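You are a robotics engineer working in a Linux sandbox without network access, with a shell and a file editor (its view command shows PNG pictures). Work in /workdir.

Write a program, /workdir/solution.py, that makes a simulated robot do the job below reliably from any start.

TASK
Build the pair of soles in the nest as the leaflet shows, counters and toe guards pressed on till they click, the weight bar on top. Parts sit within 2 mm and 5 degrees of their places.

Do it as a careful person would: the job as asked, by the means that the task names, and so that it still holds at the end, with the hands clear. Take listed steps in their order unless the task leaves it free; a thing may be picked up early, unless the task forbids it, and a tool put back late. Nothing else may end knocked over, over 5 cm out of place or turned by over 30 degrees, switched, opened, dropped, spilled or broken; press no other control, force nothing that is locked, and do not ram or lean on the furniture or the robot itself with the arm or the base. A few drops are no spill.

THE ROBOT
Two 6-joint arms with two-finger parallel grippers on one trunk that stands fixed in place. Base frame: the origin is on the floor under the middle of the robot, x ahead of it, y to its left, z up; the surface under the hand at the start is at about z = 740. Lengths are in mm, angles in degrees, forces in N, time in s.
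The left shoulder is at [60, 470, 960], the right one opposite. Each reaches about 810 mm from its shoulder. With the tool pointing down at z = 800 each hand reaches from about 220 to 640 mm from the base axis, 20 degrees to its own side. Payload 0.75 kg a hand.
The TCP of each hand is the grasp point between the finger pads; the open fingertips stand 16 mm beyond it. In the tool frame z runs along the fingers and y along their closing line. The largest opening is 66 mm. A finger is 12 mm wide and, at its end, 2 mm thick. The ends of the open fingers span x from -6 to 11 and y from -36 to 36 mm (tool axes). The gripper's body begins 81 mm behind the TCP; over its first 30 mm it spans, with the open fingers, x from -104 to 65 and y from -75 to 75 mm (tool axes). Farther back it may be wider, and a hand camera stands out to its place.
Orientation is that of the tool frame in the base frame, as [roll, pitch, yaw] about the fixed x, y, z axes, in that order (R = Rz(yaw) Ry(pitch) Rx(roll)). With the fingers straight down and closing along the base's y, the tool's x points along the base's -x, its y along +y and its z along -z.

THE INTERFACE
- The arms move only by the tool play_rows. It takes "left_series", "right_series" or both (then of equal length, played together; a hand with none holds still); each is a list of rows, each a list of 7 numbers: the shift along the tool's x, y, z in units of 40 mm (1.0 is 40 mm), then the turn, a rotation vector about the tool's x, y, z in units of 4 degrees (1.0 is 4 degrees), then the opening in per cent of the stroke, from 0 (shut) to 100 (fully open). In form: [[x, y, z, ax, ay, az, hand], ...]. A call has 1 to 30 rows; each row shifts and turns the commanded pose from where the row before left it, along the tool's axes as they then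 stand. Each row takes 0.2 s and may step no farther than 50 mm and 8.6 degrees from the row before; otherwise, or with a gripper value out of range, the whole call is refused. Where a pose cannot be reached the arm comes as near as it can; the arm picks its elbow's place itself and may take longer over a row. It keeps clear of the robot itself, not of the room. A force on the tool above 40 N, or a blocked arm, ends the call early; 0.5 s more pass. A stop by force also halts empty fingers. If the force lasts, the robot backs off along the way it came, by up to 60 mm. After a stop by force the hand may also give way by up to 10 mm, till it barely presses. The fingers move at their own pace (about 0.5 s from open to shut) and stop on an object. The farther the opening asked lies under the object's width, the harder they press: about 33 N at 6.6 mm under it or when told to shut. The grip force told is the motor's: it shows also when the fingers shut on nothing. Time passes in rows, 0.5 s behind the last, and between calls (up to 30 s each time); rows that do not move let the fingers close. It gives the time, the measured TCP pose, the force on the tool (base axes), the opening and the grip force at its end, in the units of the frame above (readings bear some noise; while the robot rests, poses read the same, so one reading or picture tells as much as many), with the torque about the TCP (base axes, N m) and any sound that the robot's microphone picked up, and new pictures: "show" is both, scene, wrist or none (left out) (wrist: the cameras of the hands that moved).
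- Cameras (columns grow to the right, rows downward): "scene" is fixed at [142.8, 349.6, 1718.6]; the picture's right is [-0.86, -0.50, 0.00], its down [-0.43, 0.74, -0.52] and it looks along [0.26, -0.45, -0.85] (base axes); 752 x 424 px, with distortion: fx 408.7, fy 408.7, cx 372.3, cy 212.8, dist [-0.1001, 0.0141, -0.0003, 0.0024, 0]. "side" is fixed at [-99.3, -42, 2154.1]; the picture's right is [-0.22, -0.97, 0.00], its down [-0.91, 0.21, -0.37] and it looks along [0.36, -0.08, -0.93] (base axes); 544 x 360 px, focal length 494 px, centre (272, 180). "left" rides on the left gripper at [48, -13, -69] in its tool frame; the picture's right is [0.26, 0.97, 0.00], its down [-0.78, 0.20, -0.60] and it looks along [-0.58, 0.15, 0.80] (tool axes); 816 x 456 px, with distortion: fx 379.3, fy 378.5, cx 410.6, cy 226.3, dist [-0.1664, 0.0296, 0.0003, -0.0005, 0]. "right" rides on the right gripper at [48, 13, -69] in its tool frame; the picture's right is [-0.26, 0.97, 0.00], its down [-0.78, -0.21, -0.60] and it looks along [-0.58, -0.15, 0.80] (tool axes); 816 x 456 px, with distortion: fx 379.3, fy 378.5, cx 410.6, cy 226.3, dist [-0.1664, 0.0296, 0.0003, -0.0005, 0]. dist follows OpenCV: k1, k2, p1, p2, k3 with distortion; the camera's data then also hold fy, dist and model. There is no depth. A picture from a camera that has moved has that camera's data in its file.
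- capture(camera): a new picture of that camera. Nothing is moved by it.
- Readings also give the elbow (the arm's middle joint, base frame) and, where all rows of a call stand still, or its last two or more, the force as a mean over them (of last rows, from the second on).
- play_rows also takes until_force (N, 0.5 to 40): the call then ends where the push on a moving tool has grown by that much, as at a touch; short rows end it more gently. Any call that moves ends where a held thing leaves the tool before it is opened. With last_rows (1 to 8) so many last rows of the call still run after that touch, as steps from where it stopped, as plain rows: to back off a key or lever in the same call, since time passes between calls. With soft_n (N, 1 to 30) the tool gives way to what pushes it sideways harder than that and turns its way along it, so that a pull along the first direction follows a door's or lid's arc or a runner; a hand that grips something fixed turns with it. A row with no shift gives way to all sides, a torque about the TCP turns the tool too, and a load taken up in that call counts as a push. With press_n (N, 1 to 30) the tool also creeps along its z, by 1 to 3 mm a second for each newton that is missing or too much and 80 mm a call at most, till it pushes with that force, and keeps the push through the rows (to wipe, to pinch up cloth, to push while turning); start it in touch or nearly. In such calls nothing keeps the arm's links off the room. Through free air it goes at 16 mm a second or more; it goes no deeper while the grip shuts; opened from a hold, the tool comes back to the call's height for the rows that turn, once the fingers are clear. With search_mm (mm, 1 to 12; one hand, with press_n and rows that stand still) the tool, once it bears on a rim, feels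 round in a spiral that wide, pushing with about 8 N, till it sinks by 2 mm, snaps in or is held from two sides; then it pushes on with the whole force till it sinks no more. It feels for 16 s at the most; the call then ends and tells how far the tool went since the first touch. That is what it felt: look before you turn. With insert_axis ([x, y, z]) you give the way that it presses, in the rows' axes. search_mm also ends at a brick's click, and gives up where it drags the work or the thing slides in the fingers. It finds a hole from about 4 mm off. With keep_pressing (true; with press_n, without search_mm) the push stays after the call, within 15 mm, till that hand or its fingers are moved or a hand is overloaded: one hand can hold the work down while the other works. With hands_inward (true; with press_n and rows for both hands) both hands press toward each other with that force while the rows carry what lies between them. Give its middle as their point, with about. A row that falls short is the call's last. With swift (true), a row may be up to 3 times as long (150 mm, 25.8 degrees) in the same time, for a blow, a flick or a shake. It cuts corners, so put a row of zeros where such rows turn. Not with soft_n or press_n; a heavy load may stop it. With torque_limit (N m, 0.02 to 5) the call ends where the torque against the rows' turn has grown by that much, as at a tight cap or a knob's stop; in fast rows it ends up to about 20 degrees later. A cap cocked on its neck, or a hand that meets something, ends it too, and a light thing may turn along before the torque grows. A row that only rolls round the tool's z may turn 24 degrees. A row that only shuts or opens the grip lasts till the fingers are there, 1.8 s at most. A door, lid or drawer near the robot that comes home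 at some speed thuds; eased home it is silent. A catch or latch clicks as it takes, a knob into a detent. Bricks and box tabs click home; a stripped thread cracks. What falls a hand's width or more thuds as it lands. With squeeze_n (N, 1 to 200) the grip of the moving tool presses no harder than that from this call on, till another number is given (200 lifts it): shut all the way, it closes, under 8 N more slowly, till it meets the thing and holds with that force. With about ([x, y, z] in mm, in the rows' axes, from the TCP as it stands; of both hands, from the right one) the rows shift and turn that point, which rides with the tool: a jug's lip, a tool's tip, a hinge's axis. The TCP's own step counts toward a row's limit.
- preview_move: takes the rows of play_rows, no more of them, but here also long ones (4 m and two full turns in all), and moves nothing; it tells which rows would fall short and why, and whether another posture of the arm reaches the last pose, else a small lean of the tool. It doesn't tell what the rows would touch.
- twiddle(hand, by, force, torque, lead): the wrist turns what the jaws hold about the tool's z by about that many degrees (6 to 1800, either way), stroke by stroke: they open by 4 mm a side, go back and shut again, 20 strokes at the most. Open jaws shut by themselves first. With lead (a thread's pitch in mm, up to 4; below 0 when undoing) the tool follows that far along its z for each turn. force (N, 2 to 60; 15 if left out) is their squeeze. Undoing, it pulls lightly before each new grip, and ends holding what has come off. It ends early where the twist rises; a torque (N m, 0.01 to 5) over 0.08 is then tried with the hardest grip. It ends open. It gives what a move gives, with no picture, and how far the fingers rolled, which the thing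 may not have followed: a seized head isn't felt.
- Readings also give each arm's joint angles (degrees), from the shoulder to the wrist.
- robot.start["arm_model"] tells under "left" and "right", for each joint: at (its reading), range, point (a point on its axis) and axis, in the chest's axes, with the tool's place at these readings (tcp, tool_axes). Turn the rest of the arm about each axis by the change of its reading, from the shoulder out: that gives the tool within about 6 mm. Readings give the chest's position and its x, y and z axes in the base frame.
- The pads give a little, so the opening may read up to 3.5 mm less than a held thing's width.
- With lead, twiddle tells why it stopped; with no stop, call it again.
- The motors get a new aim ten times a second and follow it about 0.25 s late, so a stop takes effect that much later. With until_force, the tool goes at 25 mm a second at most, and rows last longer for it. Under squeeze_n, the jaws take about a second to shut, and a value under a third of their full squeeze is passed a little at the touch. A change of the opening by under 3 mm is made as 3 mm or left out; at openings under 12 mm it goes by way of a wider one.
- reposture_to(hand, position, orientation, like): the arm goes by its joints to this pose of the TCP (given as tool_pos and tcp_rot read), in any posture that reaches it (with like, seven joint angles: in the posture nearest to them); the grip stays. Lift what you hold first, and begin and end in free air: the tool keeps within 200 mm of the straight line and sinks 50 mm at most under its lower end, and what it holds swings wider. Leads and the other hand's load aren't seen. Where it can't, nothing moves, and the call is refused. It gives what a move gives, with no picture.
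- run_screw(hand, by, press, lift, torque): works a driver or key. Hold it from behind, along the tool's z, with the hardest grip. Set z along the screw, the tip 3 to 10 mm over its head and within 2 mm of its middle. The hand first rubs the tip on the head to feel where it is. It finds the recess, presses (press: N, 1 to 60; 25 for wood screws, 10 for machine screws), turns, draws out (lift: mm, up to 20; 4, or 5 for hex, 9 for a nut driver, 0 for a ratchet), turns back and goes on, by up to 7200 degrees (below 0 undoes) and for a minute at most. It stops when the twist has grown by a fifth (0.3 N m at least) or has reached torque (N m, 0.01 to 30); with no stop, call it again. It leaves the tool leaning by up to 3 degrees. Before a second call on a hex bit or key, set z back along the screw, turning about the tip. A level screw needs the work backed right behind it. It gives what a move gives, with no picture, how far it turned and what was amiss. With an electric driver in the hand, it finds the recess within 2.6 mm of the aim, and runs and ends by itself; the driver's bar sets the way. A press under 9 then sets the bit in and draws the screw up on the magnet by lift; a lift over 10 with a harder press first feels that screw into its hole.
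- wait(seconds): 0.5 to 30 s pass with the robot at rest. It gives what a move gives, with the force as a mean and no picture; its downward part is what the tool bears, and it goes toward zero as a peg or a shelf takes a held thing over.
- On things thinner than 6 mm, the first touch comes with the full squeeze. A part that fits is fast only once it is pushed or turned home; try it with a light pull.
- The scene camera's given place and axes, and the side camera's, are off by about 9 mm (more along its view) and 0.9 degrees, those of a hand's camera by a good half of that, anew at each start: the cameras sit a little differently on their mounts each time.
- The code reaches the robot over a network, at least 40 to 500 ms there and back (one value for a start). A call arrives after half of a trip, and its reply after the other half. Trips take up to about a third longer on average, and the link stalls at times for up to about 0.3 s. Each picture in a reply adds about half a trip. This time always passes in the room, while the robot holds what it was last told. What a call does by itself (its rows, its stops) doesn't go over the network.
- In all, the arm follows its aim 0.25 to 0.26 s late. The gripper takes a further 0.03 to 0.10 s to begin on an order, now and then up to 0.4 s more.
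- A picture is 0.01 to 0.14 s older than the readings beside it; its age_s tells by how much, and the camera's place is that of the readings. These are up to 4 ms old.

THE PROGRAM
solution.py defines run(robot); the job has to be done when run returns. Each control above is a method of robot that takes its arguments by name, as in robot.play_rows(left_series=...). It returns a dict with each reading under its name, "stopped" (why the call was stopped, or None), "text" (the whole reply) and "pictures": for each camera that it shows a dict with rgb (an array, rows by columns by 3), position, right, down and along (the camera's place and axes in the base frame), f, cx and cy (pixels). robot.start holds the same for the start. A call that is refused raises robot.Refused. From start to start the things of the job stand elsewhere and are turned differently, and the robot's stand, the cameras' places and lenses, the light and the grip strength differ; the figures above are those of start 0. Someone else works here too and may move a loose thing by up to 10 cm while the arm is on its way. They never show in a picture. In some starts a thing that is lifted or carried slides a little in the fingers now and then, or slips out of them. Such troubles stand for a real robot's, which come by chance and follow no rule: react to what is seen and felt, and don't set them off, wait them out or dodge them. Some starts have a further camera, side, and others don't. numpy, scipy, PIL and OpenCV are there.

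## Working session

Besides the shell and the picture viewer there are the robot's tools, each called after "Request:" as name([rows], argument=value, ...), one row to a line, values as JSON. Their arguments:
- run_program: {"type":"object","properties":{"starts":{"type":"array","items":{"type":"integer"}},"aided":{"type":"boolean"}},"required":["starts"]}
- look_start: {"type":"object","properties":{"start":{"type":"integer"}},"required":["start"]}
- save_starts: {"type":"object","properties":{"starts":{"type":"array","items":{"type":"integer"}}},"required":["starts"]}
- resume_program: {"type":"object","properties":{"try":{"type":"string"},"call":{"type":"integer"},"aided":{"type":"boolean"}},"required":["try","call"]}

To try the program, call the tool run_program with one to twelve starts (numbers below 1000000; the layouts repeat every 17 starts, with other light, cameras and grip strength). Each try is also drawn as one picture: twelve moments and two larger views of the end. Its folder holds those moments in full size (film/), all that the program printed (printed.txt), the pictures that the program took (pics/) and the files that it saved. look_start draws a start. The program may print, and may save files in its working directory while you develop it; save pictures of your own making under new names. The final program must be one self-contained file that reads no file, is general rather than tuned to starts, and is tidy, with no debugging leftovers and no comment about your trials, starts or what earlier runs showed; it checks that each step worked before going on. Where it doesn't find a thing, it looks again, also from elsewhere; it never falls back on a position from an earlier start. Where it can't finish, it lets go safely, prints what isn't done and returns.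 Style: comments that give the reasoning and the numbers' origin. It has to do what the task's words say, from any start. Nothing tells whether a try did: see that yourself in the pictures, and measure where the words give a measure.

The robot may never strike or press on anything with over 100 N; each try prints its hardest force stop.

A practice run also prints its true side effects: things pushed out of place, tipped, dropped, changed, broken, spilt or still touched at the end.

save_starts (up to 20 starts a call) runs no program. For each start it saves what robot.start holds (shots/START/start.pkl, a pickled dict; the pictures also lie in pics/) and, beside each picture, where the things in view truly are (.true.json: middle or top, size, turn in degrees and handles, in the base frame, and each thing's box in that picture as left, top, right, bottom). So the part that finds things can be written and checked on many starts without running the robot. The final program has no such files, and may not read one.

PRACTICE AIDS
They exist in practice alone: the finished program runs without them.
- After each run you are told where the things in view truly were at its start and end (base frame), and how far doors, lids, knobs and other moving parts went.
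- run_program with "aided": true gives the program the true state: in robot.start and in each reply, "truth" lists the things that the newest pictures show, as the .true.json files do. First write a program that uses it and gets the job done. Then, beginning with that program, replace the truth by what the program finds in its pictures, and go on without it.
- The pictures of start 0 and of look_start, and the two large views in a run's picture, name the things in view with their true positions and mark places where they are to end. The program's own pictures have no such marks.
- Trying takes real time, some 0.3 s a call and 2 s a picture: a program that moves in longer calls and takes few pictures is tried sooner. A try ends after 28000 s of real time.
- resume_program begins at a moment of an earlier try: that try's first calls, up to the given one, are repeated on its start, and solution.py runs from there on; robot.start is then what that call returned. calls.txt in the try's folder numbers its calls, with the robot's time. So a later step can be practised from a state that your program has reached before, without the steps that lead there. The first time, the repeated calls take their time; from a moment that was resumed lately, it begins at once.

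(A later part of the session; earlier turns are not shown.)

```bash
cd /workdir && cat src/g_find.py src/h_room.py
```

```text
# ---------------------------------------------------------------- finding things

def relief(cue, valid, soft, blur=2.5):
    """From -1 to 1, how the cue stands out from its near surroundings."""
    around = cv2.GaussianBlur(cue * valid, (0, 0), blur) / (cv2.GaussianBlur(valid, (0, 0), blur) + 1e-6)
    return np.tanh((cue - around) / soft) * valid


def shank_coloured(rgb, picture):
    """A shank is 0.4 times as bright as the table, and more where it glints; cloth is far darker."""
    grey = rgb[..., 1] / picture.table_grey()
    return (grey > 0.2) & (grey < 0.72) & (norm(chroma_of(rgb)) < 0.17)


def borders(labels):
    """Where a drawing is within 2 pixels of an outline."""
    return cv2.morphologyEx(labels, cv2.MORPH_GRADIENT, np.ones((5, 5))) > 0


def from_above(image, picture, camera, cells, level):
    """An image's values at these cells of a level, and where the picture shows them well."""
    points = apply(inverse(camera), lift(cells.reshape(-1, 2), level)).reshape(len(cells), -1, 3)
    pixels = project(points).astype('f4')
    valid = (in_view(pixels) & (at_pixels(picture.blind, pixels) == 0)
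             & (norm(points) < 2.1 * (camera[2, 3] - level)))
    return cv2.remap(image, pixels[..., 0], pixels[..., 1], cv2.INTER_LINEAR), valid.astype('f4')


def outline_peaks(cue, cells, thing, contours, level, count, fitting=None):
    """(score, pose) where a thing's outline correlates best with a cue seen from above."""
    step = cells[0, 1, 0] - cells[0, 0, 0]
    half = int(thing.shape.radius / step) + 7
    best, best_yaw = np.zeros_like(cue), np.zeros_like(cue)
    for yaw in np.arange(0, period_of(thing.kind), 2 * step / thing.shape.radius):
        mask = np.zeros((8 * half + 4,) * 2, 'u1')
        polygons = [np.rint((c @ about_z(-yaw)[:2, :2] / step + half) * 4 + 1.5).astype('i4')
                    for c in contours]
        if thing.shape.look == 'steel':
            cv2.polylines(mask, polygons, True, 255, 7)
        else:
            cv2.fillPoly(mask, polygons, 255)
        mask = cv2.resize(mask, None, fx=0.25, fy=0.25, interpolation=cv2.INTER_AREA).astype('f4')
        template = mask - cv2.GaussianBlur(mask, (0, 0), 2.5)
        score = cv2.filter2D(cue, -1, template / abs(template).sum(), borderType=cv2.BORDER_CONSTANT)
        if fitting is not None:
            score *= cv2.filter2D(fitting, -1, mask / mask.sum()) > 0.6
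        best_yaw[score > best] = yaw
        best = np.maximum(best, score)
    peaks = np.argwhere((best == cv2.dilate(best, np.ones((7, 7)))) & (best > 0.1))
    return [(best[peak], flat(*cells[peak], level, best_yaw[peak]))
            for peak in sorted(map(tuple, peaks), key=lambda peak: -best[peak])[:count]]


def candidates(picture, camera, thing, level):
    """Poses on a level at which one picture may show the thing."""
    shape, look = thing.shape, thing.shape.look
    step = np.clip(shape.radius / 20, 1.2, 3)
    z, contours, _ = shape.slices[len(shape.slices) // 3] if look == 'blue' else next(
        cut for cut in shape.slices if cut[2])
    cells = np.mgrid[:720:step, :720:step].transpose(2, 1, 0) + camera[:2, 3] + 200 * camera[:2, 2] - 360
    rgb, valid = from_above(picture.image, picture, camera, cells, level + z)
    grey, wanted = np.log(rgb.mean(2) + 10), valid > 0
    if look in CHROMA:
        alike = likeness(rgb, look).astype('f4')
        cue, wanted = relief(alike, valid, 0.15), valid * alike > 0.6
    elif look == 'steel':  # it mirrors the light or the dark, so only its edges are sure
        cue = relief(np.minimum(np.hypot(*np.gradient(grey)), 0.06), cv2.erode(valid, None), 0.02)
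    else:
        cue = relief((grey if look == 'white' else -grey) - 0.6 * norm(chroma_of(rgb)), valid, 0.08)
    if wanted.sum() < 30:
        return []
    near = tuple(slice(max(0, k.min() - 20), k.max() + 20) for k in wanted.nonzero())
    return [pose for score, pose in outline_peaks(cue[near], cells[near], thing, contours, level, 5)
            if score > 0.15]


def shank_candidates(views, thing, levels, known):
    """Poses at which the pictures, laid over each other on one of the levels, may show a shank.

    On the nest's plate only its sides stand out, and too faintly for any one picture.
    """
    cells = np.mgrid[-760:760:1.4, 180:780:1.4][::-1].transpose(1, 2, 0)  # the arms' reach
    sums = np.zeros((len(levels), *cells.shape[:2], 3), 'f4')
    for picture, camera in views:
        # The outlines of known things and of black cloth would drown a faint shank.
        labels = picture.draw(camera, [(other, other.pose) for other in known])
        black = (picture.image[..., 1] < 0.2 * picture.table_grey()).astype('u1')
        labels[cv2.morphologyEx(black, cv2.MORPH_OPEN, np.ones((9, 9))) > 0] = 1
        valid = (~borders(labels)).astype('f4')
        dark = -np.log(picture.image.mean(2) + 10) - 0.6 * norm(chroma_of(picture.image))
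        for label in np.unique(labels):
            dark[labels == label] -= np.median(dark[labels == label])
        layers = np.dstack([relief(dark, valid, 0.08, 4), valid,
                            valid * shank_coloured(picture.image, picture)])
        near = tuple(slice(k.min(), k.max()) for k in (norm(cells - camera[:2, 3]) < 450).nonzero())
        for total, level in zip(sums, levels):
            values, shown = from_above(layers, picture, camera, cells[near], level)
            weight = (250 / norm(cells[near] - camera[:2, 3]).clip(250)) ** 2
            total[near] += values * (shown * weight)[..., None]
    on_plate = abs(at_cells(heights(known), cells) - PLATE) < 1  # searched apart, for it is so faint
    return [pose for (cue, weight, fitting), level in zip(np.moveaxis(sums, 3, 1), levels)
            for place, count in [(1, 60)] + [(on_plate, 12)] * bool(abs(level - PLATE) < 1)
            for _, pose in outline_peaks(cue / (weight + 0.3), cells, thing, thing.shape.slices[0][1],
                                         level, count, place * (fitting + 0.01) / (weight + 0.01))]


def fallen_candidates(picture, camera, thing, level, known):
    """Poses at which a fallen wall best covers a blue patch that no known wall explains.

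    It stands too high for one level to show its outline, so its silhouette is tried at each yaw.
    """
    walls = picture.draw(camera, [(other, other.pose) for other in known if other.kind in WALLS])
    blue = (likeness(picture.image, 'blue') > 0.5) & (cv2.dilate(walls | picture.blind, None) == 0)
    _, patches, stats, _ = cv2.connectedComponentsWithStats(blue.astype('u1'))
    skin = np.vstack([np.linspace(rib[:, 0], rib[:, -1], 8).reshape(-1, 3) for rib in thing.shape.ribs])
    guesses = []
    for number, (left, top, width, height, area) in enumerate(stats):
        if number == 0 or not 200 < area < 30000:  # a wall from 450 mm off, and from 60 mm
            continue
        patch, fits = np.argwhere(patches == number)[::area // 150, ::-1], []
        middle = onto_level(camera, (left + width / 2, top + height / 2), level + 15)[0]
        for yaw in np.arange(0, 360, 10) * DEG:
            pose = flat(*middle[:2], level, yaw)
            pixels = project(apply(inverse(camera) @ pose, skin))
            pose = shift(*middle - onto_level(camera, (pixels.min(0) + pixels.max(0)) / 2, middle[2])[0]) @ pose
            pixels = project(apply(inverse(camera) @ pose, skin))
            fits.append((gap(pixels, patch).mean() + gap(patch, pixels).mean(), yaw, pose))
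        guesses += [pose for k, (miss, _, pose) in enumerate(fits)
                    if miss < min(fits[k - 1][0], fits[(k + 1) % len(fits)][0], 0.35 * area ** 0.5)]
    return guesses


class Sighting:
    """A thing fitted from a first guess to (picture, camera) pairs, among the things already known."""

    def __init__(self, views, thing, guess, deviation, known):
        self.pose, self.edges, self.hits, self.worth = guess, {}, 0, 0.0
        near = [(other, other.pose) for other in known if other is not thing and norm(
            other.pose[:2, 3] - guess[:2, 3]) < other.shape.radius + thing.shape.radius + 20]
        prior, size = np.diag((deviation * thing.freedom) ** -2), len(thing.shape.edge)
        for share in (1, 0.8, 0.6, 0.4, 0, 0):
            scene = [(thing, self.pose)] + near
            labels = [picture.draw(camera, scene) for picture, camera in views]
            for (picture, camera), drawn in zip(views, labels):
                reach = share * min(16, thing.shape.radius * 160 / norm((camera - guess)[:3, 3]))
                self.edges[picture] = picture.edges(camera, scene, drawn, 0, max(3, round(reach)))
            if sum(len(edges.points) for edges in self.edges.values()) < 0.2 * size * len(views):
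                return
            for _ in range(2):
                weight, pull = map(sum, zip(*(self.edges[picture].evidence(inverse(camera) @ self.pose)
                                              for picture, camera in views)))
                pull = pull + prior @ to_twist(inverse(guess) @ self.pose)
                self.pose = self.pose @ from_twist(-np.linalg.solve(weight + prior, pull))
        self.hits = sum(self.edges[picture].hits(inverse(camera) @ self.pose) for picture, camera in views)
        expected = sum(edges.expected for edges in self.edges.values())
        share = self.hits / max(expected, 0.6 * size * len(views))
        self.worth = share ** 4
        if thing.kind == 'shank':  # any two parallel edges make up two thirds of its outline
            self.worth = (len(views) - 0.5) * np.clip((share - 0.67) / 0.23, 0, 1)
            # It lies on nothing steeper, lengthwise and across, or higher than this.
            self.worth *= (abs(self.pose[2, :2]) < (0.5, 0.3)).all() and -5 < self.pose[2, 3] - TABLE < 40
        if thing.kind == 'shank' and self.worth:  # the plate's rim has its colour and half its outline
            self.worth *= sum(self.own_hits(*view, near) for view in views) > 0.3 * self.hits
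        if thing.kind in RECESS:
            self.worth *= np.median([self.face_fits(thing, picture, drawn == 3)
                                     for (picture, _), drawn in zip(views, labels)])

    def own_hits(self, picture, camera, others):
        """The number of edge points that a picture confirms, and not by another thing's outline."""
        edges = self.edges[picture]
        own = ~at_pixels(borders(picture.draw(camera, others) // 2), edges.pixels)
        return (own & (abs(edges.misses(inverse(camera) @ self.pose)) < 1)).sum()

    @staticmethod
    def face_fits(thing, picture, top):
        """Nuts and prints can have a small part's outline, but not its even face."""
        face = picture.image[cv2.erode(top.astype('u1'), None) > 0]
        if not len(face) or (thing.kind == 'shank' and not shank_coloured(np.median(face, 0), picture)):
            return 0.0
        dark, bright = np.percentile(face.max(1), [15, 85])
        return np.clip((0.3 - np.log((bright + 10) / (dark + 10))) / 0.12, 0, 1)


def views_of(point, views, count=6):
    """The nearest of the views that show a point."""
    shown = []
    for picture, camera in views:
        seen = apply(inverse(camera), point)
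        if in_view(project(seen), 20) and not at_pixels(picture.blind, project(seen)) and norm(seen) < 450:
            shown.append((norm(seen), (picture, camera)))
    return [view for _, view in sorted(shown, key=lambda pair: pair[0])[:count]]


def sightings(views, thing, above, known):
    """Groups of sightings that agree on a place, each with its best one first."""
    if thing.kind == 'shank':  # it may lie on or against anything
        guesses = shank_candidates(views, thing, above + np.array([TABLE + 1, TABLE + 6, PLATE]), known)
        found = [Sighting(shown, thing, guess, spread((3, 3, 4), 15), known)
                 for guess in guesses if (shown := views_of(guess[:3, 3], views))]
    elif thing.roll:
        found = [Sighting([view], thing, guess, spread((5, 5, 3 + above / 3), 10), known)
                 for view in views for guess in fallen_candidates(*view, thing, TABLE + above, known)]
    else:
        level = TABLE + above + {'nest': 8, 'insole': 10}.get(thing.kind, 0)
        # The nest comes before the arms' errors, of up to 6 degrees, are known.
        deviation = spread(8, 4) if thing.kind == 'nest' else spread(
            (5, 5, 3 + above / 3), (1.5 + above / 3,) * 2 + (10,))
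        found = [Sighting([view], thing, guess, deviation, known)
                 for view in views for guess in candidates(*view, thing, level)]
    groups, period = [], period_of(thing.kind)
    for sighting in sorted(found, key=lambda s: -s.worth):
        if sighting.worth < 0.04:
            break
        group = next((g for g in groups if norm(g[0].pose[:2, 3] - sighting.pose[:2, 3])
                      < 12 + thing.shape.radius / 5), None)
        if group is None:
            groups.append([sighting])
        elif (abs(wrap(yaw_of(group[0].pose) - yaw_of(sighting.pose), period)) < 0.3
              and not any(other.edges.keys() & sighting.edges.keys() for other in group)):
            group.append(sighting)
    return groups

# ---------------------------------------------------------------- free space

CELL = 2.0
CELLS = np.mgrid[100:900:CELL, -800:800:CELL].transpose(1, 2, 0)


def at_cells(grid, points):
    index = np.rint((points[..., :2] - CELLS[0, 0]) / CELL).astype(int)
    index = np.clip(index, 0, np.subtract(grid.shape, 1))
    return grid[index[..., 0], index[..., 1]]


def heights(things):
    """The height of these things over each cell of the table."""
    grid = np.full(CELLS.shape[:2], TABLE, 'f4')
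    cuts = []
    for thing in things:
        for z, contours, _ in [(0, [thing.shape.outline[:, :2]], False), *thing.shape.slices]:
            contours = [apply(thing.pose, lift(c, z)) for c in contours]
            cuts.append((contours[0][:, 2].mean(), contours))
    for z, contours in sorted(cuts, key=lambda cut: cut[0]):
        polygons = [np.rint((c[:, 1::-1] - CELLS[0, 0, ::-1]) / CELL * 8).astype('i4')
                    for c in contours]
        cv2.fillPoly(grid, polygons, float(z), shift=3)
    return grid


def grown(grid, margin):
    size = 2 * round(margin / CELL) + 1
    return cv2.dilate(grid, cv2.getStructuringElement(cv2.MORPH_ELLIPSE, (size, size)))


def finger_points(opening):
    corners = finger_corners(opening, [0, 3, 6, 10, 15, 20, 27, 35, 45, 60, 80])
    corners[..., 0] -= 2.3 * (corners[..., 0] < 0)  # the pads reach past the visible far edge
    return np.vstack([(corners + share * (np.roll(corners, 1, 1) - corners)).reshape(-1, 3)
                      for share in (0, 0.33, 0.67)])


def footprint(thing, pose):
    """Points all over the underside of a thing at a pose."""
    outline = thing.shape.outline
    shares = [1] if thing.kind in WALLS and not thing.roll else np.linspace(0.05, 1, 8)
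    return apply(pose, np.vstack([outline * share for share in shares]))


def gap(points, others):
    """The distance of each point from the nearest other one, seen from above."""
    return cKDTree(others[:, :2]).query(points[:, :2])[0]


class Leaflet:
    """The board behind the nest: A3 in a frame, leaning back by 31 degrees from its lower edge."""

    HALF, HEIGHT, LEAN = 215.0, 262.0, 0.6

    def __init__(self, pictures, cameras, nest_pose):
        # Its paper is warmer in colour than the table; the edges are where that contrast is best.
        warmth = [np.clip(chroma_of(picture.image) @ [1, -1], 0, 0.2) for picture in pictures]

        def contrast(pose, points, inward):
            total = 0
            for picture, camera, image in zip(pictures, cameras, warmth):
                pair = project(apply(inverse(camera) @ pose, [points + inward, points - inward]))
                seen = (in_view(pair) & (at_pixels(picture.fingers, pair) == 0)).all(0)
                total += [1, -1] @ at_pixels(image, pair) @ seen
            return total

        foot = np.linspace((0, -150, 0), (0, 150, 0), 30)
        ahead = nest_pose @ shift(z=TABLE - POCKET_FLOOR)
        self.pose = max((ahead @ flat(x, 0, 0, yaw * DEG) for x in range(180, 380, 3)
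                         for yaw in range(-12, 13, 2)), key=lambda p: contrast(p, foot, [6, 0, 0]))
        side = np.outer(np.linspace(5, 150, 20), [self.LEAN, 0, 1])
        out = np.repeat([(0, 1, 0), (0, -1, 0)], 20, 0)
        self.pose = max((self.pose @ shift(y=y) for y in range(-120, 121, 3)), key=lambda p: contrast(
            p, np.vstack([side, side]) + self.HALF * out, -5 * out))

    def blot_out(self, picture, camera):
        """Keeps the search off the printed parts, which begin 20 mm up the board."""
        corners = [(self.LEAN * z, self.HALF * y, z) for y, z in (
            (1, 20), (-1, 20), (-1, self.HEIGHT), (1, self.HEIGHT), (1, 20))]
        border = np.vstack([np.linspace(a, b, 20) for a, b in zip(corners, corners[1:])])
        border = apply(inverse(camera) @ self.pose, border)
        if border[:, 2].max() > 50:
            cv2.fillPoly(picture.blind, [project(border[border[:, 2] > 50]).astype('i4')], 255)

    def touches(self, points, margin):
        x, y, z = apply(inverse(self.pose), points).T
        return bool(((abs(y) < self.HALF + margin) & (z < self.HEIGHT + margin)
                     & (x > self.LEAN * z - margin) & (x < self.LEAN * self.HEIGHT + 40)).any())
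```

```bash
cd /workdir && cat src/i_bench.py
```

```text
# ---------------------------------------------------------------- looking and moving about

# The parts in the leaflet's order, each with the foot that it goes on.
ORDER = [(kind, foot) for kind in ('outsole', 'midsole', 'shank', 'heel cushion', 'side pad',
                                   'ball pad', 'toe guard', 'heel counter', 'insole')
         for foot in SIDES] + [('weight bar', None)]
# Places (x, y, heading, pitch) from which the left camera covers its half of the table.
SURVEY = ((260, 340, -20, -15), (260, 180, -20, -15), (260, 60, -20, -15), (290, -20, -20, 0),
          (400, 40, -25, 5), (400, 100, 0, -15), (470, 220, -40, -15), (470, 340, -15, -15),
          (470, 380, 40, -15), (470, 460, 40, -15), (470, 500, 0, -15), (300, 500, 0, -15))
SURVEY_HEIGHT = 940.0
TRAVEL = POCKET_FLOOR + PIN_HEIGHT + 22  # what is carried stays this high, over the nest's pins
ON_TABLE = spread((20, 20, 0.15), (0.05, 0.05, 20))
ANYHOW = spread((20, 20, 8), (10, 10, 20))


class Bench:
    """The two arms and what is known of the table."""

    def __init__(self, robot):
        self.arms = {side: Arm(robot, side) for side in SIDES}
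        self.map = Map({side: arm.calibration for side, arm in self.arms.items()})
        self.nest, self.leaflet = Thing('nest'), None
        self.parts = [Thing(f'{foot} {kind}' if f'{foot} {kind}' in SHAPES else kind)
                      for kind, foot in ORDER]
        self.built = {}  # (kind, foot): the part that sits there
        self.bare = np.zeros(CELLS.shape[:2], bool)  # where the table itself was seen
        self.working = None  # the arm that is not parked

    def others(self, *things):
        return [other for other in self.map.things if other not in things and not other.holder]

    def missing(self):
        return [part for part in self.parts if part not in self.map.things]

    # ---- moving

    def clear_of_leaflet(self, arm, hand, margin=12):
        points = [BODY, finger_points(arm.opening)[::7]]
        points += [apply(thing.value, thing.shape.outline) for thing in self.map.things
                   if thing.holder is arm]
        return not (self.leaflet and self.leaflet.touches(apply(hand, np.vstack(points)), margin))

    def route(self, arm, goal):
        """Corners of a way up, across and to above the goal, round the leaflet if need be."""
        start = arm.calibration.hand(arm.aim)
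        if norm(goal[:2, 3] - start[:2, 3]) < 8 and norm(to_twist(inverse(start) @ goal)[3:]) < 0.2:
            return [goal]
        load = np.vstack([TIP, *(apply(thing.value, thing.shape.outline)
                                 for thing in self.map.things if thing.holder is arm)])

        def aloft(hand, inward=0, higher=0):
            rise = max(0, TRAVEL - apply(hand, load)[:, 2].min()) + higher
            return shift(*-inward * about_z(arm.bearing(hand))[:2, 0], rise) @ hand

        def ways_across():
            for inward in (0, 50, 100, 150, 200):
                yield [aloft(start, inward), aloft(goal, inward)]
            # A hand that leans far can't keep its lean on every way; then the joints go straight.
            for higher, inward in itertools.product((20, 60, 120), (0, 80)):
                ends = [arm.solve(aloft(hand, inward, higher), 0.0) for hand in (start, goal)]
                if all(end is not None for end in ends):
                    steps = np.linspace(*ends, int(abs(ends[1] - ends[0]).max() / (5 * DEG)) + 2)
                    hands = [arm.calibration.hand(joints) for joints in steps]
                    if min(apply(hand, np.vstack([load, BODY]))[:, 2].min() for hand in hands) > TRAVEL:
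                        yield hands

        for across in ways_across():
            corners = [start, aloft(start), *across, aloft(goal), goal]
            legs = [(a, b) for a, b in zip(corners, corners[1:]) if not np.allclose(a, b)]
            # The way's own ends are given, so they may lie nearer to a limit than the rest.
            poses = [pose for a, b in legs for pose in arm.between(a, b, 25)
                     if min(norm((pose - end)[:2, 3]) for end in (start, goal)) > 1]
            joints = [arm.solve(pose, 1.5 * DEG) for pose in poses]
            if (all(q is not None for q in joints)
                    and all(abs(p - q).max() < 25 * DEG for p, q in zip(joints, joints[1:]))
                    and all(self.clear_of_leaflet(arm, pose, 8) for pose in poses)):
                return [b for _, b in legs]
        raise Setback('no free way there')

    def park(self, arm):
        arm.move(*self.route(arm, hand_pose((330, 520 * SIDES[arm.side], 1000))), grip=STROKE)
        self.working = None

    def go(self, arm, goal, **options):
        """Brings an arm down on a pose, with the other one out of the way."""
        if self.working not in (None, arm):
            self.park(self.working)
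        self.working = arm
        arm.land(*self.route(arm, raised(goal, 20))[:-1], goal, **options)

    def viewpoints(self, arm, point, distance):
        """Hand poses, handiest first, that show the point just over the fingertips."""
        target = arm.mount[:3, 3] * [1, 0, 1] + distance * about_y(-20 * DEG)[:, 2]
        bearing = arm.bearing(shift(*point))
        views = []
        for turn, pitch in itertools.product(range(-135, 136, 15), (-15, 0, 12, 24)):
            hand = hand_pose(point, bearing + turn * DEG, pitch * DEG) @ shift(*-target)
            joints = arm.solve(raised(hand, 20))
            if (joints is not None and arm.solve(hand) is not None and hand[2, 3] > TRAVEL
                    and self.clear_of_leaflet(arm, hand, 20)):
                views.append((norm(joints - arm.joints) + abs(pitch) / 25, len(views), hand))
        return [hand for *_, hand in sorted(views)]

    def views(self, point, distance, count, arms=None, apart=40 * DEG):
        """Up to count (arm, pose) pairs that show a point from different sides."""
        arms = arms or sorted(self.arms.values(), key=lambda arm: norm(
            arm.linkage.shoulder[:2] - point[:2]) - 80 * (arm is self.working))
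        chosen = []
        for arm in arms:
            for hand in self.viewpoints(arm, point, distance):
                if len(chosen) < count and all(
                        abs(wrap(heading_of(hand) - heading_of(h))) > apart for _, h in chosen):
                    chosen.append((arm, hand))
        return chosen

    def pictures_from(self, views):
        pictures = []
        for arm, hand in views:
            self.go(arm, hand, grip=STROKE, show=True)
            pictures.append(Picture(arm, *arm.snapshot()))
        return pictures

    def survey_views(self, arm, turn=0):
        y = SIDES[arm.side]
        hands = [hand_pose((x, out * y, SURVEY_HEIGHT), (heading + turn) * y * DEG, pitch * DEG)
                 for x, out, heading, pitch in SURVEY]
        return [(arm, hand) for hand in hands if arm.solve(raised(hand, 20), 4 * DEG) is not None
                and self.clear_of_leaflet(arm, hand)]

    # ---- finding

    def lay(self, thing, pose):
        """Enters a thing: flat on the table or the nest, unless it may lie on something else."""
        under = at_cells(heights(self.others(thing)), footprint(thing, pose))
        if thing is self.nest:
            self.map.put(thing, flat(*pose[:2, 3], POCKET_FLOOR, yaw_of(pose)), ON_TABLE)
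        elif thing.roll:
            self.map.put(thing, pose, ANYHOW)
        elif np.mean(abs(under - PLATE) < 1) > 0.6 and under.max() < PLATE + 1 and abs(pose[2, 3] - PLATE) < 5:
            self.map.put(thing, flat(*pose[:2, 3], PLATE, yaw_of(pose)), ON_TABLE)
        elif (thing.kind in ('shank', 'insole') or under.max() > TABLE + 1  # these two have rests
              or abs(pose[2, 3] - TABLE) > 9 or tilt_of(pose) > 12 * DEG):
            self.map.put(thing, pose, ANYHOW)
        else:
            self.map.put(thing, flat(*pose[:2, 3], TABLE, yaw_of(pose)), ON_TABLE)

    def find(self, things, pictures, above=0.0):
        """Searches the pictures for those things that are not on the map, and enters them."""
        for picture in pictures if self.leaflet else ():
            self.leaflet.blot_out(picture, self.map.camera(picture))
        for look in ('plate', 'tan', 'white', 'teal', 'steel', 'black', 'blue', 'orange', 'red',
                     'yellow'):  # things that may hide others come first
            missing = [t for t in things if t.shape.look == look and t not in self.map.things]
            views = list(zip(pictures, self.map.cameras(pictures)))
            # Only a wall that was seen before and then lost may have fallen over.
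            forms = {(t.name, roll) for t in missing
                     for roll in (0, *ROLLS * (t.kind in WALLS and t in self.map.slots))}
            groups = [(name, roll, group) for name, roll in sorted(forms)
                      for group in sightings(views, Thing(name, roll), above, self.others())]
            for name, roll, group in sorted(groups, key=lambda entry: -sum(s.worth for s in entry[2])):
                thing = next((t for t in missing if t.name == name), None)
                if thing and sum(s.worth for s in group) > 0.45 and self.is_new(thing, group[0]):
                    thing.lie(roll)
                    self.enter(thing, group)
                    missing.remove(thing)
            if groups:
                for _ in range(5):
                    self.map.step(pictures)

    def is_new(self, thing, sighting):
        """Whether a sighting is not the leaflet, the side of another thing, or a like one found before."""
        picture, edges = next(iter(sighting.edges.items()))
        camera = self.map.camera(picture)
        if self.leaflet and self.leaflet.touches(
                np.linspace(sighting.pose[:3, 3], camera[:3, 3], 60), 5):
            return False
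        underside = footprint(thing, sighting.pose)
        if thing.kind == 'shank' and np.mean(
                at_cells(heights(self.others()), underside) > underside[:, 2] + 4) > 0.15:
            return False
        labels = picture.draw(camera, [
            (other, other.pose) for other in self.map.things if other.shape.look == thing.shape.look])
        taken = cv2.dilate(labels * (labels != FINGER), np.ones((9, 9)))
        return np.mean(at_pixels(taken, edges.pixels) > 0) < 0.45

    def enter(self, thing, group):
        self.lay(thing, group[0].pose)
        for sighting in group:
            # A part that looks the same when turned may have been fitted the other way round.
            turn = yaw_of(sighting.pose) - yaw_of(thing.pose)
            for picture, edges in sighting.edges.items():
                edges.points = edges.points @ about_z(turn - wrap(turn, period_of(thing.kind))).T
                picture.found[thing] = edges

    def note_bare_table(self, picture):
        camera = self.map.camera(picture)
        points = apply(inverse(camera), lift(CELLS.reshape(-1, 2), TABLE))
        pixels = project(points)
        grey = picture.image[..., 1] / picture.table_grey()
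        plain = (norm(chroma_of(picture.image)) < 0.09) & (grey > 0.6) & (picture.fingers == 0)
        self.bare |= (in_view(pixels) & at_pixels(plain, pixels)
                      & (norm(points) < 2 * (camera[2, 3] - TABLE))).reshape(self.bare.shape)

    def survey(self):
        """Calibrates the cameras and arms, and finds the nest, the leaflet and the parts."""
        for arm in self.arms.values():
            self.park(arm)
        pictures = []
        for turn in (0, 25, -25):
            for arm in self.arms.values():
                shots = []
                for _, hand in self.survey_views(arm, turn):
                    self.go(arm, hand, grip=STROKE, show=True)
                    shots.append(arm.snapshot())
                images = [rgb for rgb, _, _ in shots]
                arm.balance = white_balance(images)
                arm.mount = find_mount(arm.side, arm.opening, images)
                pictures += [Picture(arm, *shot) for shot in shots]
            self.find([self.nest], pictures)
            if self.nest in self.map.things:
                break
        else:
            raise Setback('the nest is nowhere to be seen')
        self.leaflet = Leaflet(pictures, self.map.cameras(pictures), self.nest.pose)
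        # More views of the nest, from several sides, tell the joints' errors apart.
        for arm in sorted(self.arms.values(), key=lambda arm: arm is not self.working):
            for view in self.views(self.nest.pose[:3, 3], 270, 3, [arm]):
                pictures += self.pictures_from([view])
                for reach in (36, 24, 16, 10, 6):
                    self.map.match(pictures[-1], reach)
                    self.map.step(pictures)
        self.map.fit(pictures, (5, 3))
        self.find(self.parts, pictures)
        self.map.fit(pictures, (6, 3))
        self.leaflet = Leaflet(pictures, self.map.cameras(pictures), self.nest.pose)
        self.map.commit()
        for picture in pictures:
            self.note_bare_table(picture)

    def absorb(self, pictures, reach=12, wanted=()):
        """Refines the map with new pictures, and searches them for the wanted things.

        A thing that a picture doesn't bear out may have been nudged; if that doesn't explain it,
        it is left out of that picture.
        """
        for thing in self.map.things:
            self.map.loosen(thing, spread((0.05, 0.05, 0.01), (0, 0, 0.03)))
        doubted = set()
        while True:
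            self.map.fit(pictures, (reach, reach * 2 // 3, 5, 3))
            amiss = [(picture, thing) for picture in pictures for thing in self.map.things
                     if thing not in picture.ignored and 0 <= self.borne_out([picture], thing) < 0.35]
            if not amiss:
                break
            self.map.revert(pictures)
            for picture, thing in amiss:
                if thing in doubted or thing is self.nest:
                    picture.ignored.add(thing)
            for thing in {thing for _, thing in amiss} - doubted - {self.nest}:
                self.map.loosen(thing, spread((1.5, 1.5, 0), (0, 0, 1)))
                doubted.add(thing)
        for above in (0, 22):  # on the table, or as high as the soles in the nest
            if any(thing not in self.map.things for thing in wanted):
                self.find(wanted, pictures, above)
                self.map.fit(pictures, (5, 3))
        self.map.commit()
        for picture in pictures:
            self.note_bare_table(picture)

    def borne_out(self, pictures, thing):
        """The share of a thing's edges that the pictures confirm; -1 if too little of it shows."""
        hits, expected = self.map.support(pictures, thing)
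        if expected < 12:
            return -1
        return 0 if all(thing in picture.ignored for picture in pictures) else hits / expected

    def hunt(self, thing, near=None):
        """Looks for a thing where it was last, on the large things, and all over the table."""
        self.map.forget(thing)
        places = [] if near is None else [(near, 200, 3), (near, 320, 4)]
        places += [(base.pose[:3, 3], 230, 2) for base in self.others()
                   if base.shape.radius > 90 and thing.kind == 'shank']
        rounds = [lambda at=at, rest=rest: self.views(np.r_[at[:2], TABLE + 10], *rest)
                  for at, *rest in places]
        rounds += [lambda arm=arm, turn=turn: self.survey_views(arm, turn)
                   for turn in (20, -20) for arm in self.arms.values()]
        for views in rounds:
            pictures = self.pictures_from(views())
            if pictures:
                self.absorb(pictures, wanted=self.missing())
            note('  hunt', thing.name, len(pictures), thing in self.map.things and thing.pose[:3, 3], thing.roll, picture=pictures[0] if pictures else None)
            if thing in self.map.things:
                return
```

```bash
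cd /workdir && cat src/j_grasp.py
```

```text
# ---------------------------------------------------------------- choosing a grasp

WAIST = (-20.0, -3.4)  # where a right sole is narrowest and its sides are parallel
# Per kind: the fingertips' height over its underside, and how far it sinks below its seat's rim.
# A wall is taken high enough for the inner finger to stay clear of the midsole.
HOLD = {'outsole': (4.0, POCKET_DEPTH), 'midsole': (5.0, 6.0), 'shank': (0.5, 4.0),
        'heel cushion': (2.0, 8.0), 'side pad': (2.0, 8.0), 'ball pad': (2.0, 8.0),
        'toe guard': (12.0, 8.0), 'heel counter': (18.0, 8.0), 'insole': (0.7, 26.0),
        'weight bar': (3.0, PIN_HEIGHT - 22)}
PITCHES = (0, 10, -10, 20, -20, 28, -28, 35, -35, 42, -42, 47, 52, 55)  # till the body meets the table
LEEWAY = 11.0  # the fingers open by this much more than the width of what they take
BAR_WEIGHT, BAR_LEVERAGE = 5.0, 485.0  # farther out than this, the shoulder barely lifts the bar
FACE = np.mgrid[-3.5:8.5:13j, 0:0:1j, -8:16:49j].reshape(3, -1).T  # a finger's inner face


class Grasp:
    """A hand's pose in a thing's frame, the width between the fingers, and a cost."""

    def __init__(self, tips, heading, pitch, top, width, cost, leeway=LEEWAY, rough=False):
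        # A leaning finger has one corner lower. The middle of what it touches goes to the point,
        # since a curved wall turns in the pinch until it stands square there.
        face = apply(hand_pose((0, 0, 0), heading, pitch), FACE)
        lowest = face[:, 2].min()
        middle = face[face[:, 2] <= lowest + top - tips[2]].mean(0)
        self.hand = hand_pose(tips - np.r_[middle[:2], lowest], heading, pitch)
        self.tips, self.width, self.opening = tips[2], width, min(width + leeway, STROKE)
        self.rough = rough  # the thing may turn in the fingers, so this only serves to fetch it
        self.cost = cost + (pitch / (20 * DEG)) ** 2 + 0.5 * (pitch < 0)
        self.release = self.hand  # the hand's pose over the place where the thing is put


def rolling_grasps(thing):
    """All ways to pinch a fallen wall by an end, with a change of lean that rolls it back.

    One such turn takes it from upside down onto its back, or from there onto its base; it needs
    to come within 30 degrees only, and tips over by itself. Without a turn it is just fetched.
    """
    wanted, ways = thing.roll - ROLLS[0] * (thing.roll > ROLLS[0]), []
    for along, flip, pitch in itertools.product((0.08, 0.92), (0, np.pi), PITCHES):
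        inner, outer = (apply(thing.shape.rest, wall_point(
            thing.kind, thing.foot, np.array([along]), across, lambda h: h / 2))[0] for across in (0, 1))
        middle, normal = (inner + outer) / 2, (outer - inner) / norm(outer - inner)
        heading = np.arctan(-normal[0] / normal[1]) + flip
        # The pinch turns the wall till that end stands square between the fingers.
        squared = rotation(np.cross(normal, normal * [1, 1, 0]))
        cloud = (thing.shape.cloud - middle) @ squared.T + middle
        for lean in PITCHES:
            short = wanted - (lean - pitch) * np.cos(flip)
            if abs(short) <= 30 or lean == pitch:
                grasp = Grasp(middle - [0, 0, 3], heading, pitch * DEG, middle[2] + 7, 3.4,
                              (short / 15) ** 2, LEEWAY + 4, lean == pitch)
                hand = hand_pose((0, 0, 0), heading, lean * DEG)
                wall_then = apply(hand @ inverse(grasp.hand), cloud)
                lowest = min(wall_then[:, 2].min(), apply(hand, FACE)[:, 2].min() - 1)
                grasp.release = shift(*-wall_then[:, :2].mean(0), -lowest) @ hand
                ways.append(grasp)
    return ways


def grasps(thing):
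    """All ways to take a thing, with the closing line level."""
    if thing.roll:
        return rolling_grasps(thing)
    kind, z, top = thing.kind, HOLD[thing.kind][0], thing.shape.height
    a, b = thing.shape.outline[:, :2].max(0)
    if kind in WALLS:  # pinched, best at the middle, where it is pressed on most evenly
        along = np.linspace(0.1, 0.9, 13)
        inner, outer = (wall_point(kind, thing.foot, along, across, lambda h: h) for across in (0, 1))
        lines = [((*(p + q)[:2] / 2, np.clip(p[2] - 10, HOLD['toe guard'][0] - 1, z)),
                  np.arctan2(*(q - p)[1::-1]) + np.pi / 2, p[2], 3.4, 70 * (t - 0.5) ** 2)
                 for p, q, t in zip(inner, outer, along)]
        # At the edge of reach it is fetched by its top, and from there even aslant.
        lines += [((x, y, top - 7), heading + turn * DEG, top, width, cost + 3 + abs(turn) / 4,
                   LEEWAY + abs(turn) / 3, True)
                  for (x, y, _), heading, top, width, cost in lines if top > 26 for turn in (0, -40, 40)]
    elif thing.foot:
        width = {'outsole': 51.0, 'midsole': 41.8, 'insole': 40.3}[kind]
        x, y = WAIST[0], -SIDES[thing.foot] * WAIST[1]
        lines = [((x, y, z), 0, top, width, 0)]
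        # Next to the robot's base the hand has no room to open wide, but can pinch one side.
        for thick, tips in {'outsole': [(3.9, 5.5)], 'midsole': [(13.2, 11)]}.get(kind, ()):
            lines += [((x, y + side * (width - thick) / 2, tips), 0, top, thick, 12, LEEWAY, True)
                      for side in (-1, 1)]
    elif kind == 'weight bar':
        lines = [((0, 0, z), np.pi / 2, top, 2 * a, 0)]
    elif period_of(kind) < 1:
        lines = [((0, 0, z), heading * DEG, top, 2 * a, 0) for heading in range(0, 180, 20)]
    else:  # across, or else end to end
        lines = [((0, 0, z), 0, top, 2 * b, 0), ((0, 0, z), np.pi / 2, top, 2 * a, 4)]
    if kind in ('shank', 'ball pad'):
        lines += [((0, 0, z), turn * DEG, top, 2 * b, 12 + abs(turn) / 5, LEEWAY + abs(turn) / 3, True)
                  for turn in (-35, -18, 18, 35)]
    if kind == 'shank':  # it may lie in a tight place
        lines += [((x, 0, z), 0, top, 2 * b, 2 + abs(x) / 8 + (LEEWAY - leeway) / 2, leeway)
                  for x in (-18, -9, 0, 9, 18) for leeway in (LEEWAY, 6)]
    if thing.pose[2, 3] > TABLE + 3 and kind not in WALLS:  # it may be half sunk into something
        lines += [((x, y, z + rise), heading, top, width, cost + 2 * rise, *rest)
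                  for (x, y, _), heading, _, width, cost, *rest in lines
                  for rise in (1.5, 3, 4.5) if z + rise <= top - 1.5]
    return [Grasp(tips, heading + flip, pitch * DEG, *rest)
            for tips, heading, *rest in lines for flip in (0, np.pi) for pitch in PITCHES]


def touches(thing):
    """All ways to set the shut fingertips on a thing's top, near its highest end."""
    rim = thing.shape.outline * (0.94 if thing.foot else 0.6) + [0, 0, thing.shape.height]
    point = rim[apply(thing.pose, rim)[:, 2].argmax()]
    return [Grasp(point, heading * DEG, pitch * DEG, point[2] + 0.1, 0, 0, 0)
            for heading in range(0, 360, 30) for pitch in PITCHES]


def unevenness(drift):
    """One number for how far parts lie off their places, which goes mostly by the worst."""
    return (norm(drift[..., :2]) ** 6).mean(-1) ** (1 / 6)


def straddles(thing, places, drift):
    """All ways to stand astride an outsole's waist or a wall's top, and push the sole to its place.

    The hand is set off to one side, so that only one finger touches as they close. The sole then
    moves as little as it can, where a turn counts as the way of a point 50 mm from its middle.
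    """
    if thing.kind == 'outsole':
        waist = np.array([WAIST[0], -SIDES[thing.foot] * WAIST[1], thing.shape.height])
        lines, lowest, leeway = [(waist - [0, 25.5, 0], waist + [0, 25.5, 0])], 6.5, STROKE - 51
    else:  # the insole's top is 12 mm over a wall's foot
        lines, lowest, leeway = zip(*(wall_point(thing.kind, thing.foot, np.linspace(0.2, 0.8, 9), across,
                                                 lambda h: h) for across in (0, 1))), 14.5, 26

    def slopes(point):
        return np.c_[np.eye(3, 2), np.cross((0, 0, 1), point - places[0]) / 50]

    ways = []
    for p, q in lines:
        across = (q - p) / norm(q - p)
        motion = [*map(slopes, places)] @ (np.linalg.pinv(slopes(apply(thing.pose, p)))
                                           @ thing.pose[:3, :3] @ across)
        left, push = min((unevenness(drift + push * motion), push) for push in np.linspace(-2, 2, 40))
        tips = (p + q) / 2 + np.sign(push) * across * (leeway / 2 - 5)
        for turn, pitch in itertools.product((np.pi / 2, -np.pi / 2), PITCHES):
            grasp = Grasp(np.r_[tips[:2], max(p[2] - 7, lowest)], np.arctan2(*across[1::-1]) + turn,
                          pitch * DEG, p[2], norm(q - p), 100 * left, leeway)
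            grasp.push = push * np.sign(across @ grasp.hand[:3, 1])  # along the hand's y
            ways += [grasp] * bool(left < unevenness(drift) - 0.12)
    return ways


def turns_of(kind):
    """The turns that leave a thing as it was."""
    step = max(period_of(kind), 30 * DEG)
    return [flat(0, 0, 0, yaw) for yaw in np.arange(0, 2 * np.pi - 0.01, step)]


class Planner:
    """Weighs grasps for one thing against the arms' reach and whatever stands around."""

    def __init__(self, bench, thing, ways=None):
        self.bench, self.thing, self.grasps = bench, thing, grasps(thing) if ways is None else ways
        self.heights = heights(bench.others(thing))
        self.near, self.far = grown(self.heights, 2), grown(self.heights, 8)
        known = grown(heights(bench.others()), 4) > TABLE
        self.unknown = grown((~bench.bare & ~known).astype('u1'), 3)

    def strain(self, arm, hand):
        """The cost of a pose to an arm: infinite out of reach, high near a limit."""
        joints = arm.solve(hand, 2.1 * DEG)
        if joints is None or arm.solve(raised(hand, TRAVEL + 40 - hand[2, 3]), 2.1 * DEG) is None:
            return np.inf
        spare = np.minimum(joints - arm.linkage.low, arm.linkage.high - joints).min()
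        return (max(0, 1 - spare / (20 * DEG)) * 4 + 5 * (arm.solve(hand, 4 * DEG) is None)
                + max(0, 1 - arm.room(joints) / 20) * 4
                + max(0, 1 - (joints[2] - arm.linkage.crank) / (60 * DEG)) * 5
                + max(0, arm.leverage(hand) - BAR_LEVERAGE) / 30 * (self.thing.kind == 'weight bar'))

    def crowding(self, arm, hand, opening):
        """The cost of what stands near the hand: infinite if it would be touched."""
        fingers, body = apply(hand, finger_points(opening)), apply(hand, BODY)
        level = np.maximum(fingers[:, 2], fingers[:, 2].min() + 2)
        if ((at_cells(self.heights, fingers) > level).any()
                or (at_cells(self.far, body) > body[:, 2] - 8).any()
                or self.bench.leaflet.touches(np.vstack([body, fingers]), 6)):
            return np.inf
        low = fingers[fingers[:, 2] < TABLE + 14]
        return (5 * (at_cells(self.near, fingers) > level).any()
                + 1.5 * (at_cells(self.far, fingers) > level + 2).any()
                + 3 * at_cells(self.unknown, low).sum() / max(len(low), 1)
                + 3 * at_cells(self.unknown, body[body[:, 2] < TABLE + 30]).any()
                + 2 * self.bench.leaflet.touches(body, 25))

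    def best(self, start, goals, exact=True):
        """The cheapest (cost, arm, grasp, goal) that takes the thing from start to one of goals."""
        options = []
        for arm, grasp in itertools.product(self.bench.arms.values(), self.grasps):
            first = np.inf if exact and grasp.rough else grasp.cost + self.strain(arm, start @ grasp.hand)
            # A grasp that has not led to the goal before makes way for one that is nearly as good.
            first += 2 * sum(arm is other and abs(grasp.hand - tried.hand)[:3, :3].max() < 0.2
                             for other, tried in self.thing.tried)
            for k, goal in enumerate(goals if first < np.inf else ()):
                turn = abs(wrap(yaw_of(goal) - yaw_of(start)))
                cost = first + 2 * self.strain(arm, goal @ grasp.release) + 0.2 * turn
                if cost < np.inf:
                    options.append((cost, arm, grasp, k))
        best = (np.inf, None, None, None)
        for cost, arm, grasp, k in sorted(options, key=lambda option: option[0]):
            if cost >= best[0]:
                break
            cost += self.crowding(arm, start @ grasp.hand, grasp.opening)
            if cost < best[0]:
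                cost += self.crowding(arm, goals[k] @ grasp.release, grasp.opening)
            if cost < best[0]:
                best = (cost, arm, grasp, k)
        return best

    def free_spots(self):
        """Poses on the bare table where the thing has room, with the fingers, in the arms' middle."""
        taken = grown(((self.heights > TABLE) | (self.unknown > 0)).astype('u1'), 12)
        spots = []
        for x, y, yaw in itertools.product(range(240, 560, 20), range(-400, 401, 20),
                                           np.arange(0, period_of(self.thing.kind), np.pi / 4)):
            pose = flat(x, y, TABLE, yaw)
            if not at_cells(taken, footprint(self.thing, pose)).any():
                spots.append(pose)
        return spots

    def by_way_of_table(self, start, goals=()):
        """The cheapest way to a spot from which the goals are in reach: (cost, arm, grasp, spot)."""
        best = (np.inf, None, None, None)
        if self.best(start, [start], exact=False)[0] == np.inf:
            return best
        shoulders = np.array([arm.linkage.shoulder[:2] for arm in self.bench.arms.values()])
        if not goals:
            shoulders = shoulders[None, norm(shoulders - start[:2, 3]).argmin()]
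        spots = sorted(self.free_spots(), key=lambda pose: max(
            norm(shoulders - pose[:2, 3]).max(), 400) + 0.2 * norm(start[:2, 3] - pose[:2, 3]))
        for tried, spot in enumerate(spots[:120]):
            if tried >= 16 and best[0] < np.inf:
                break
            cost, arm, grasp, _ = self.best(start, [spot], exact=False)
            if cost < best[0] and (goals or self.thing.roll):  # a fallen wall may need a further turn
                cost += self.best(spot, goals or [spot])[0]
            if cost < best[0]:
                best = (cost, arm, grasp, spot)
        return best

    def slid_nearer(self):
        """The hand's pose after the shortest slide over bare table that lets it lift the held bar."""
        arm, outline = self.thing.holder, apply(self.thing.pose, self.thing.shape.outline)
        options = [(max(arm.leverage(arm.hand), BAR_LEVERAGE), arm.hand)]
        for angle in np.arange(0, 360, 10) * DEG:
            for way in range(10, 201, 10):
                move = shift(*way * about_z(angle)[:, 0])
                hand, swept = move @ arm.hand, apply(move, outline)
                if ((at_cells(self.far, swept) > TABLE).any() or at_cells(self.unknown, swept).mean() > 0.1
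                        or arm.solve(hand, 2 * DEG) is None or not self.bench.clear_of_leaflet(arm, hand, 6)):
                    break
                options.append((max(arm.leverage(hand), BAR_LEVERAGE) + way / 100, hand))
        return min(options, key=lambda option: option[0])[1]

    def spot_for_held(self):
        """A near and easy spot where the hand can set down what it holds."""
        arm, grasp, best = self.thing.holder, self.thing.grasp, (np.inf, None)
        costs = [(norm((spot - self.thing.pose)[:2, 3]) / 50 + self.strain(arm, spot @ grasp.release), spot)
                 for spot in self.free_spots()]
        for cost, spot in sorted(costs, key=lambda pair: pair[0]):
            if cost < best[0]:
                cost += self.crowding(arm, spot @ grasp.release, grasp.opening)
                best = (cost, spot) if cost < best[0] else best
        if best[1] is None:
            raise Setback('there is no room to set it down')
        return best[1]
```

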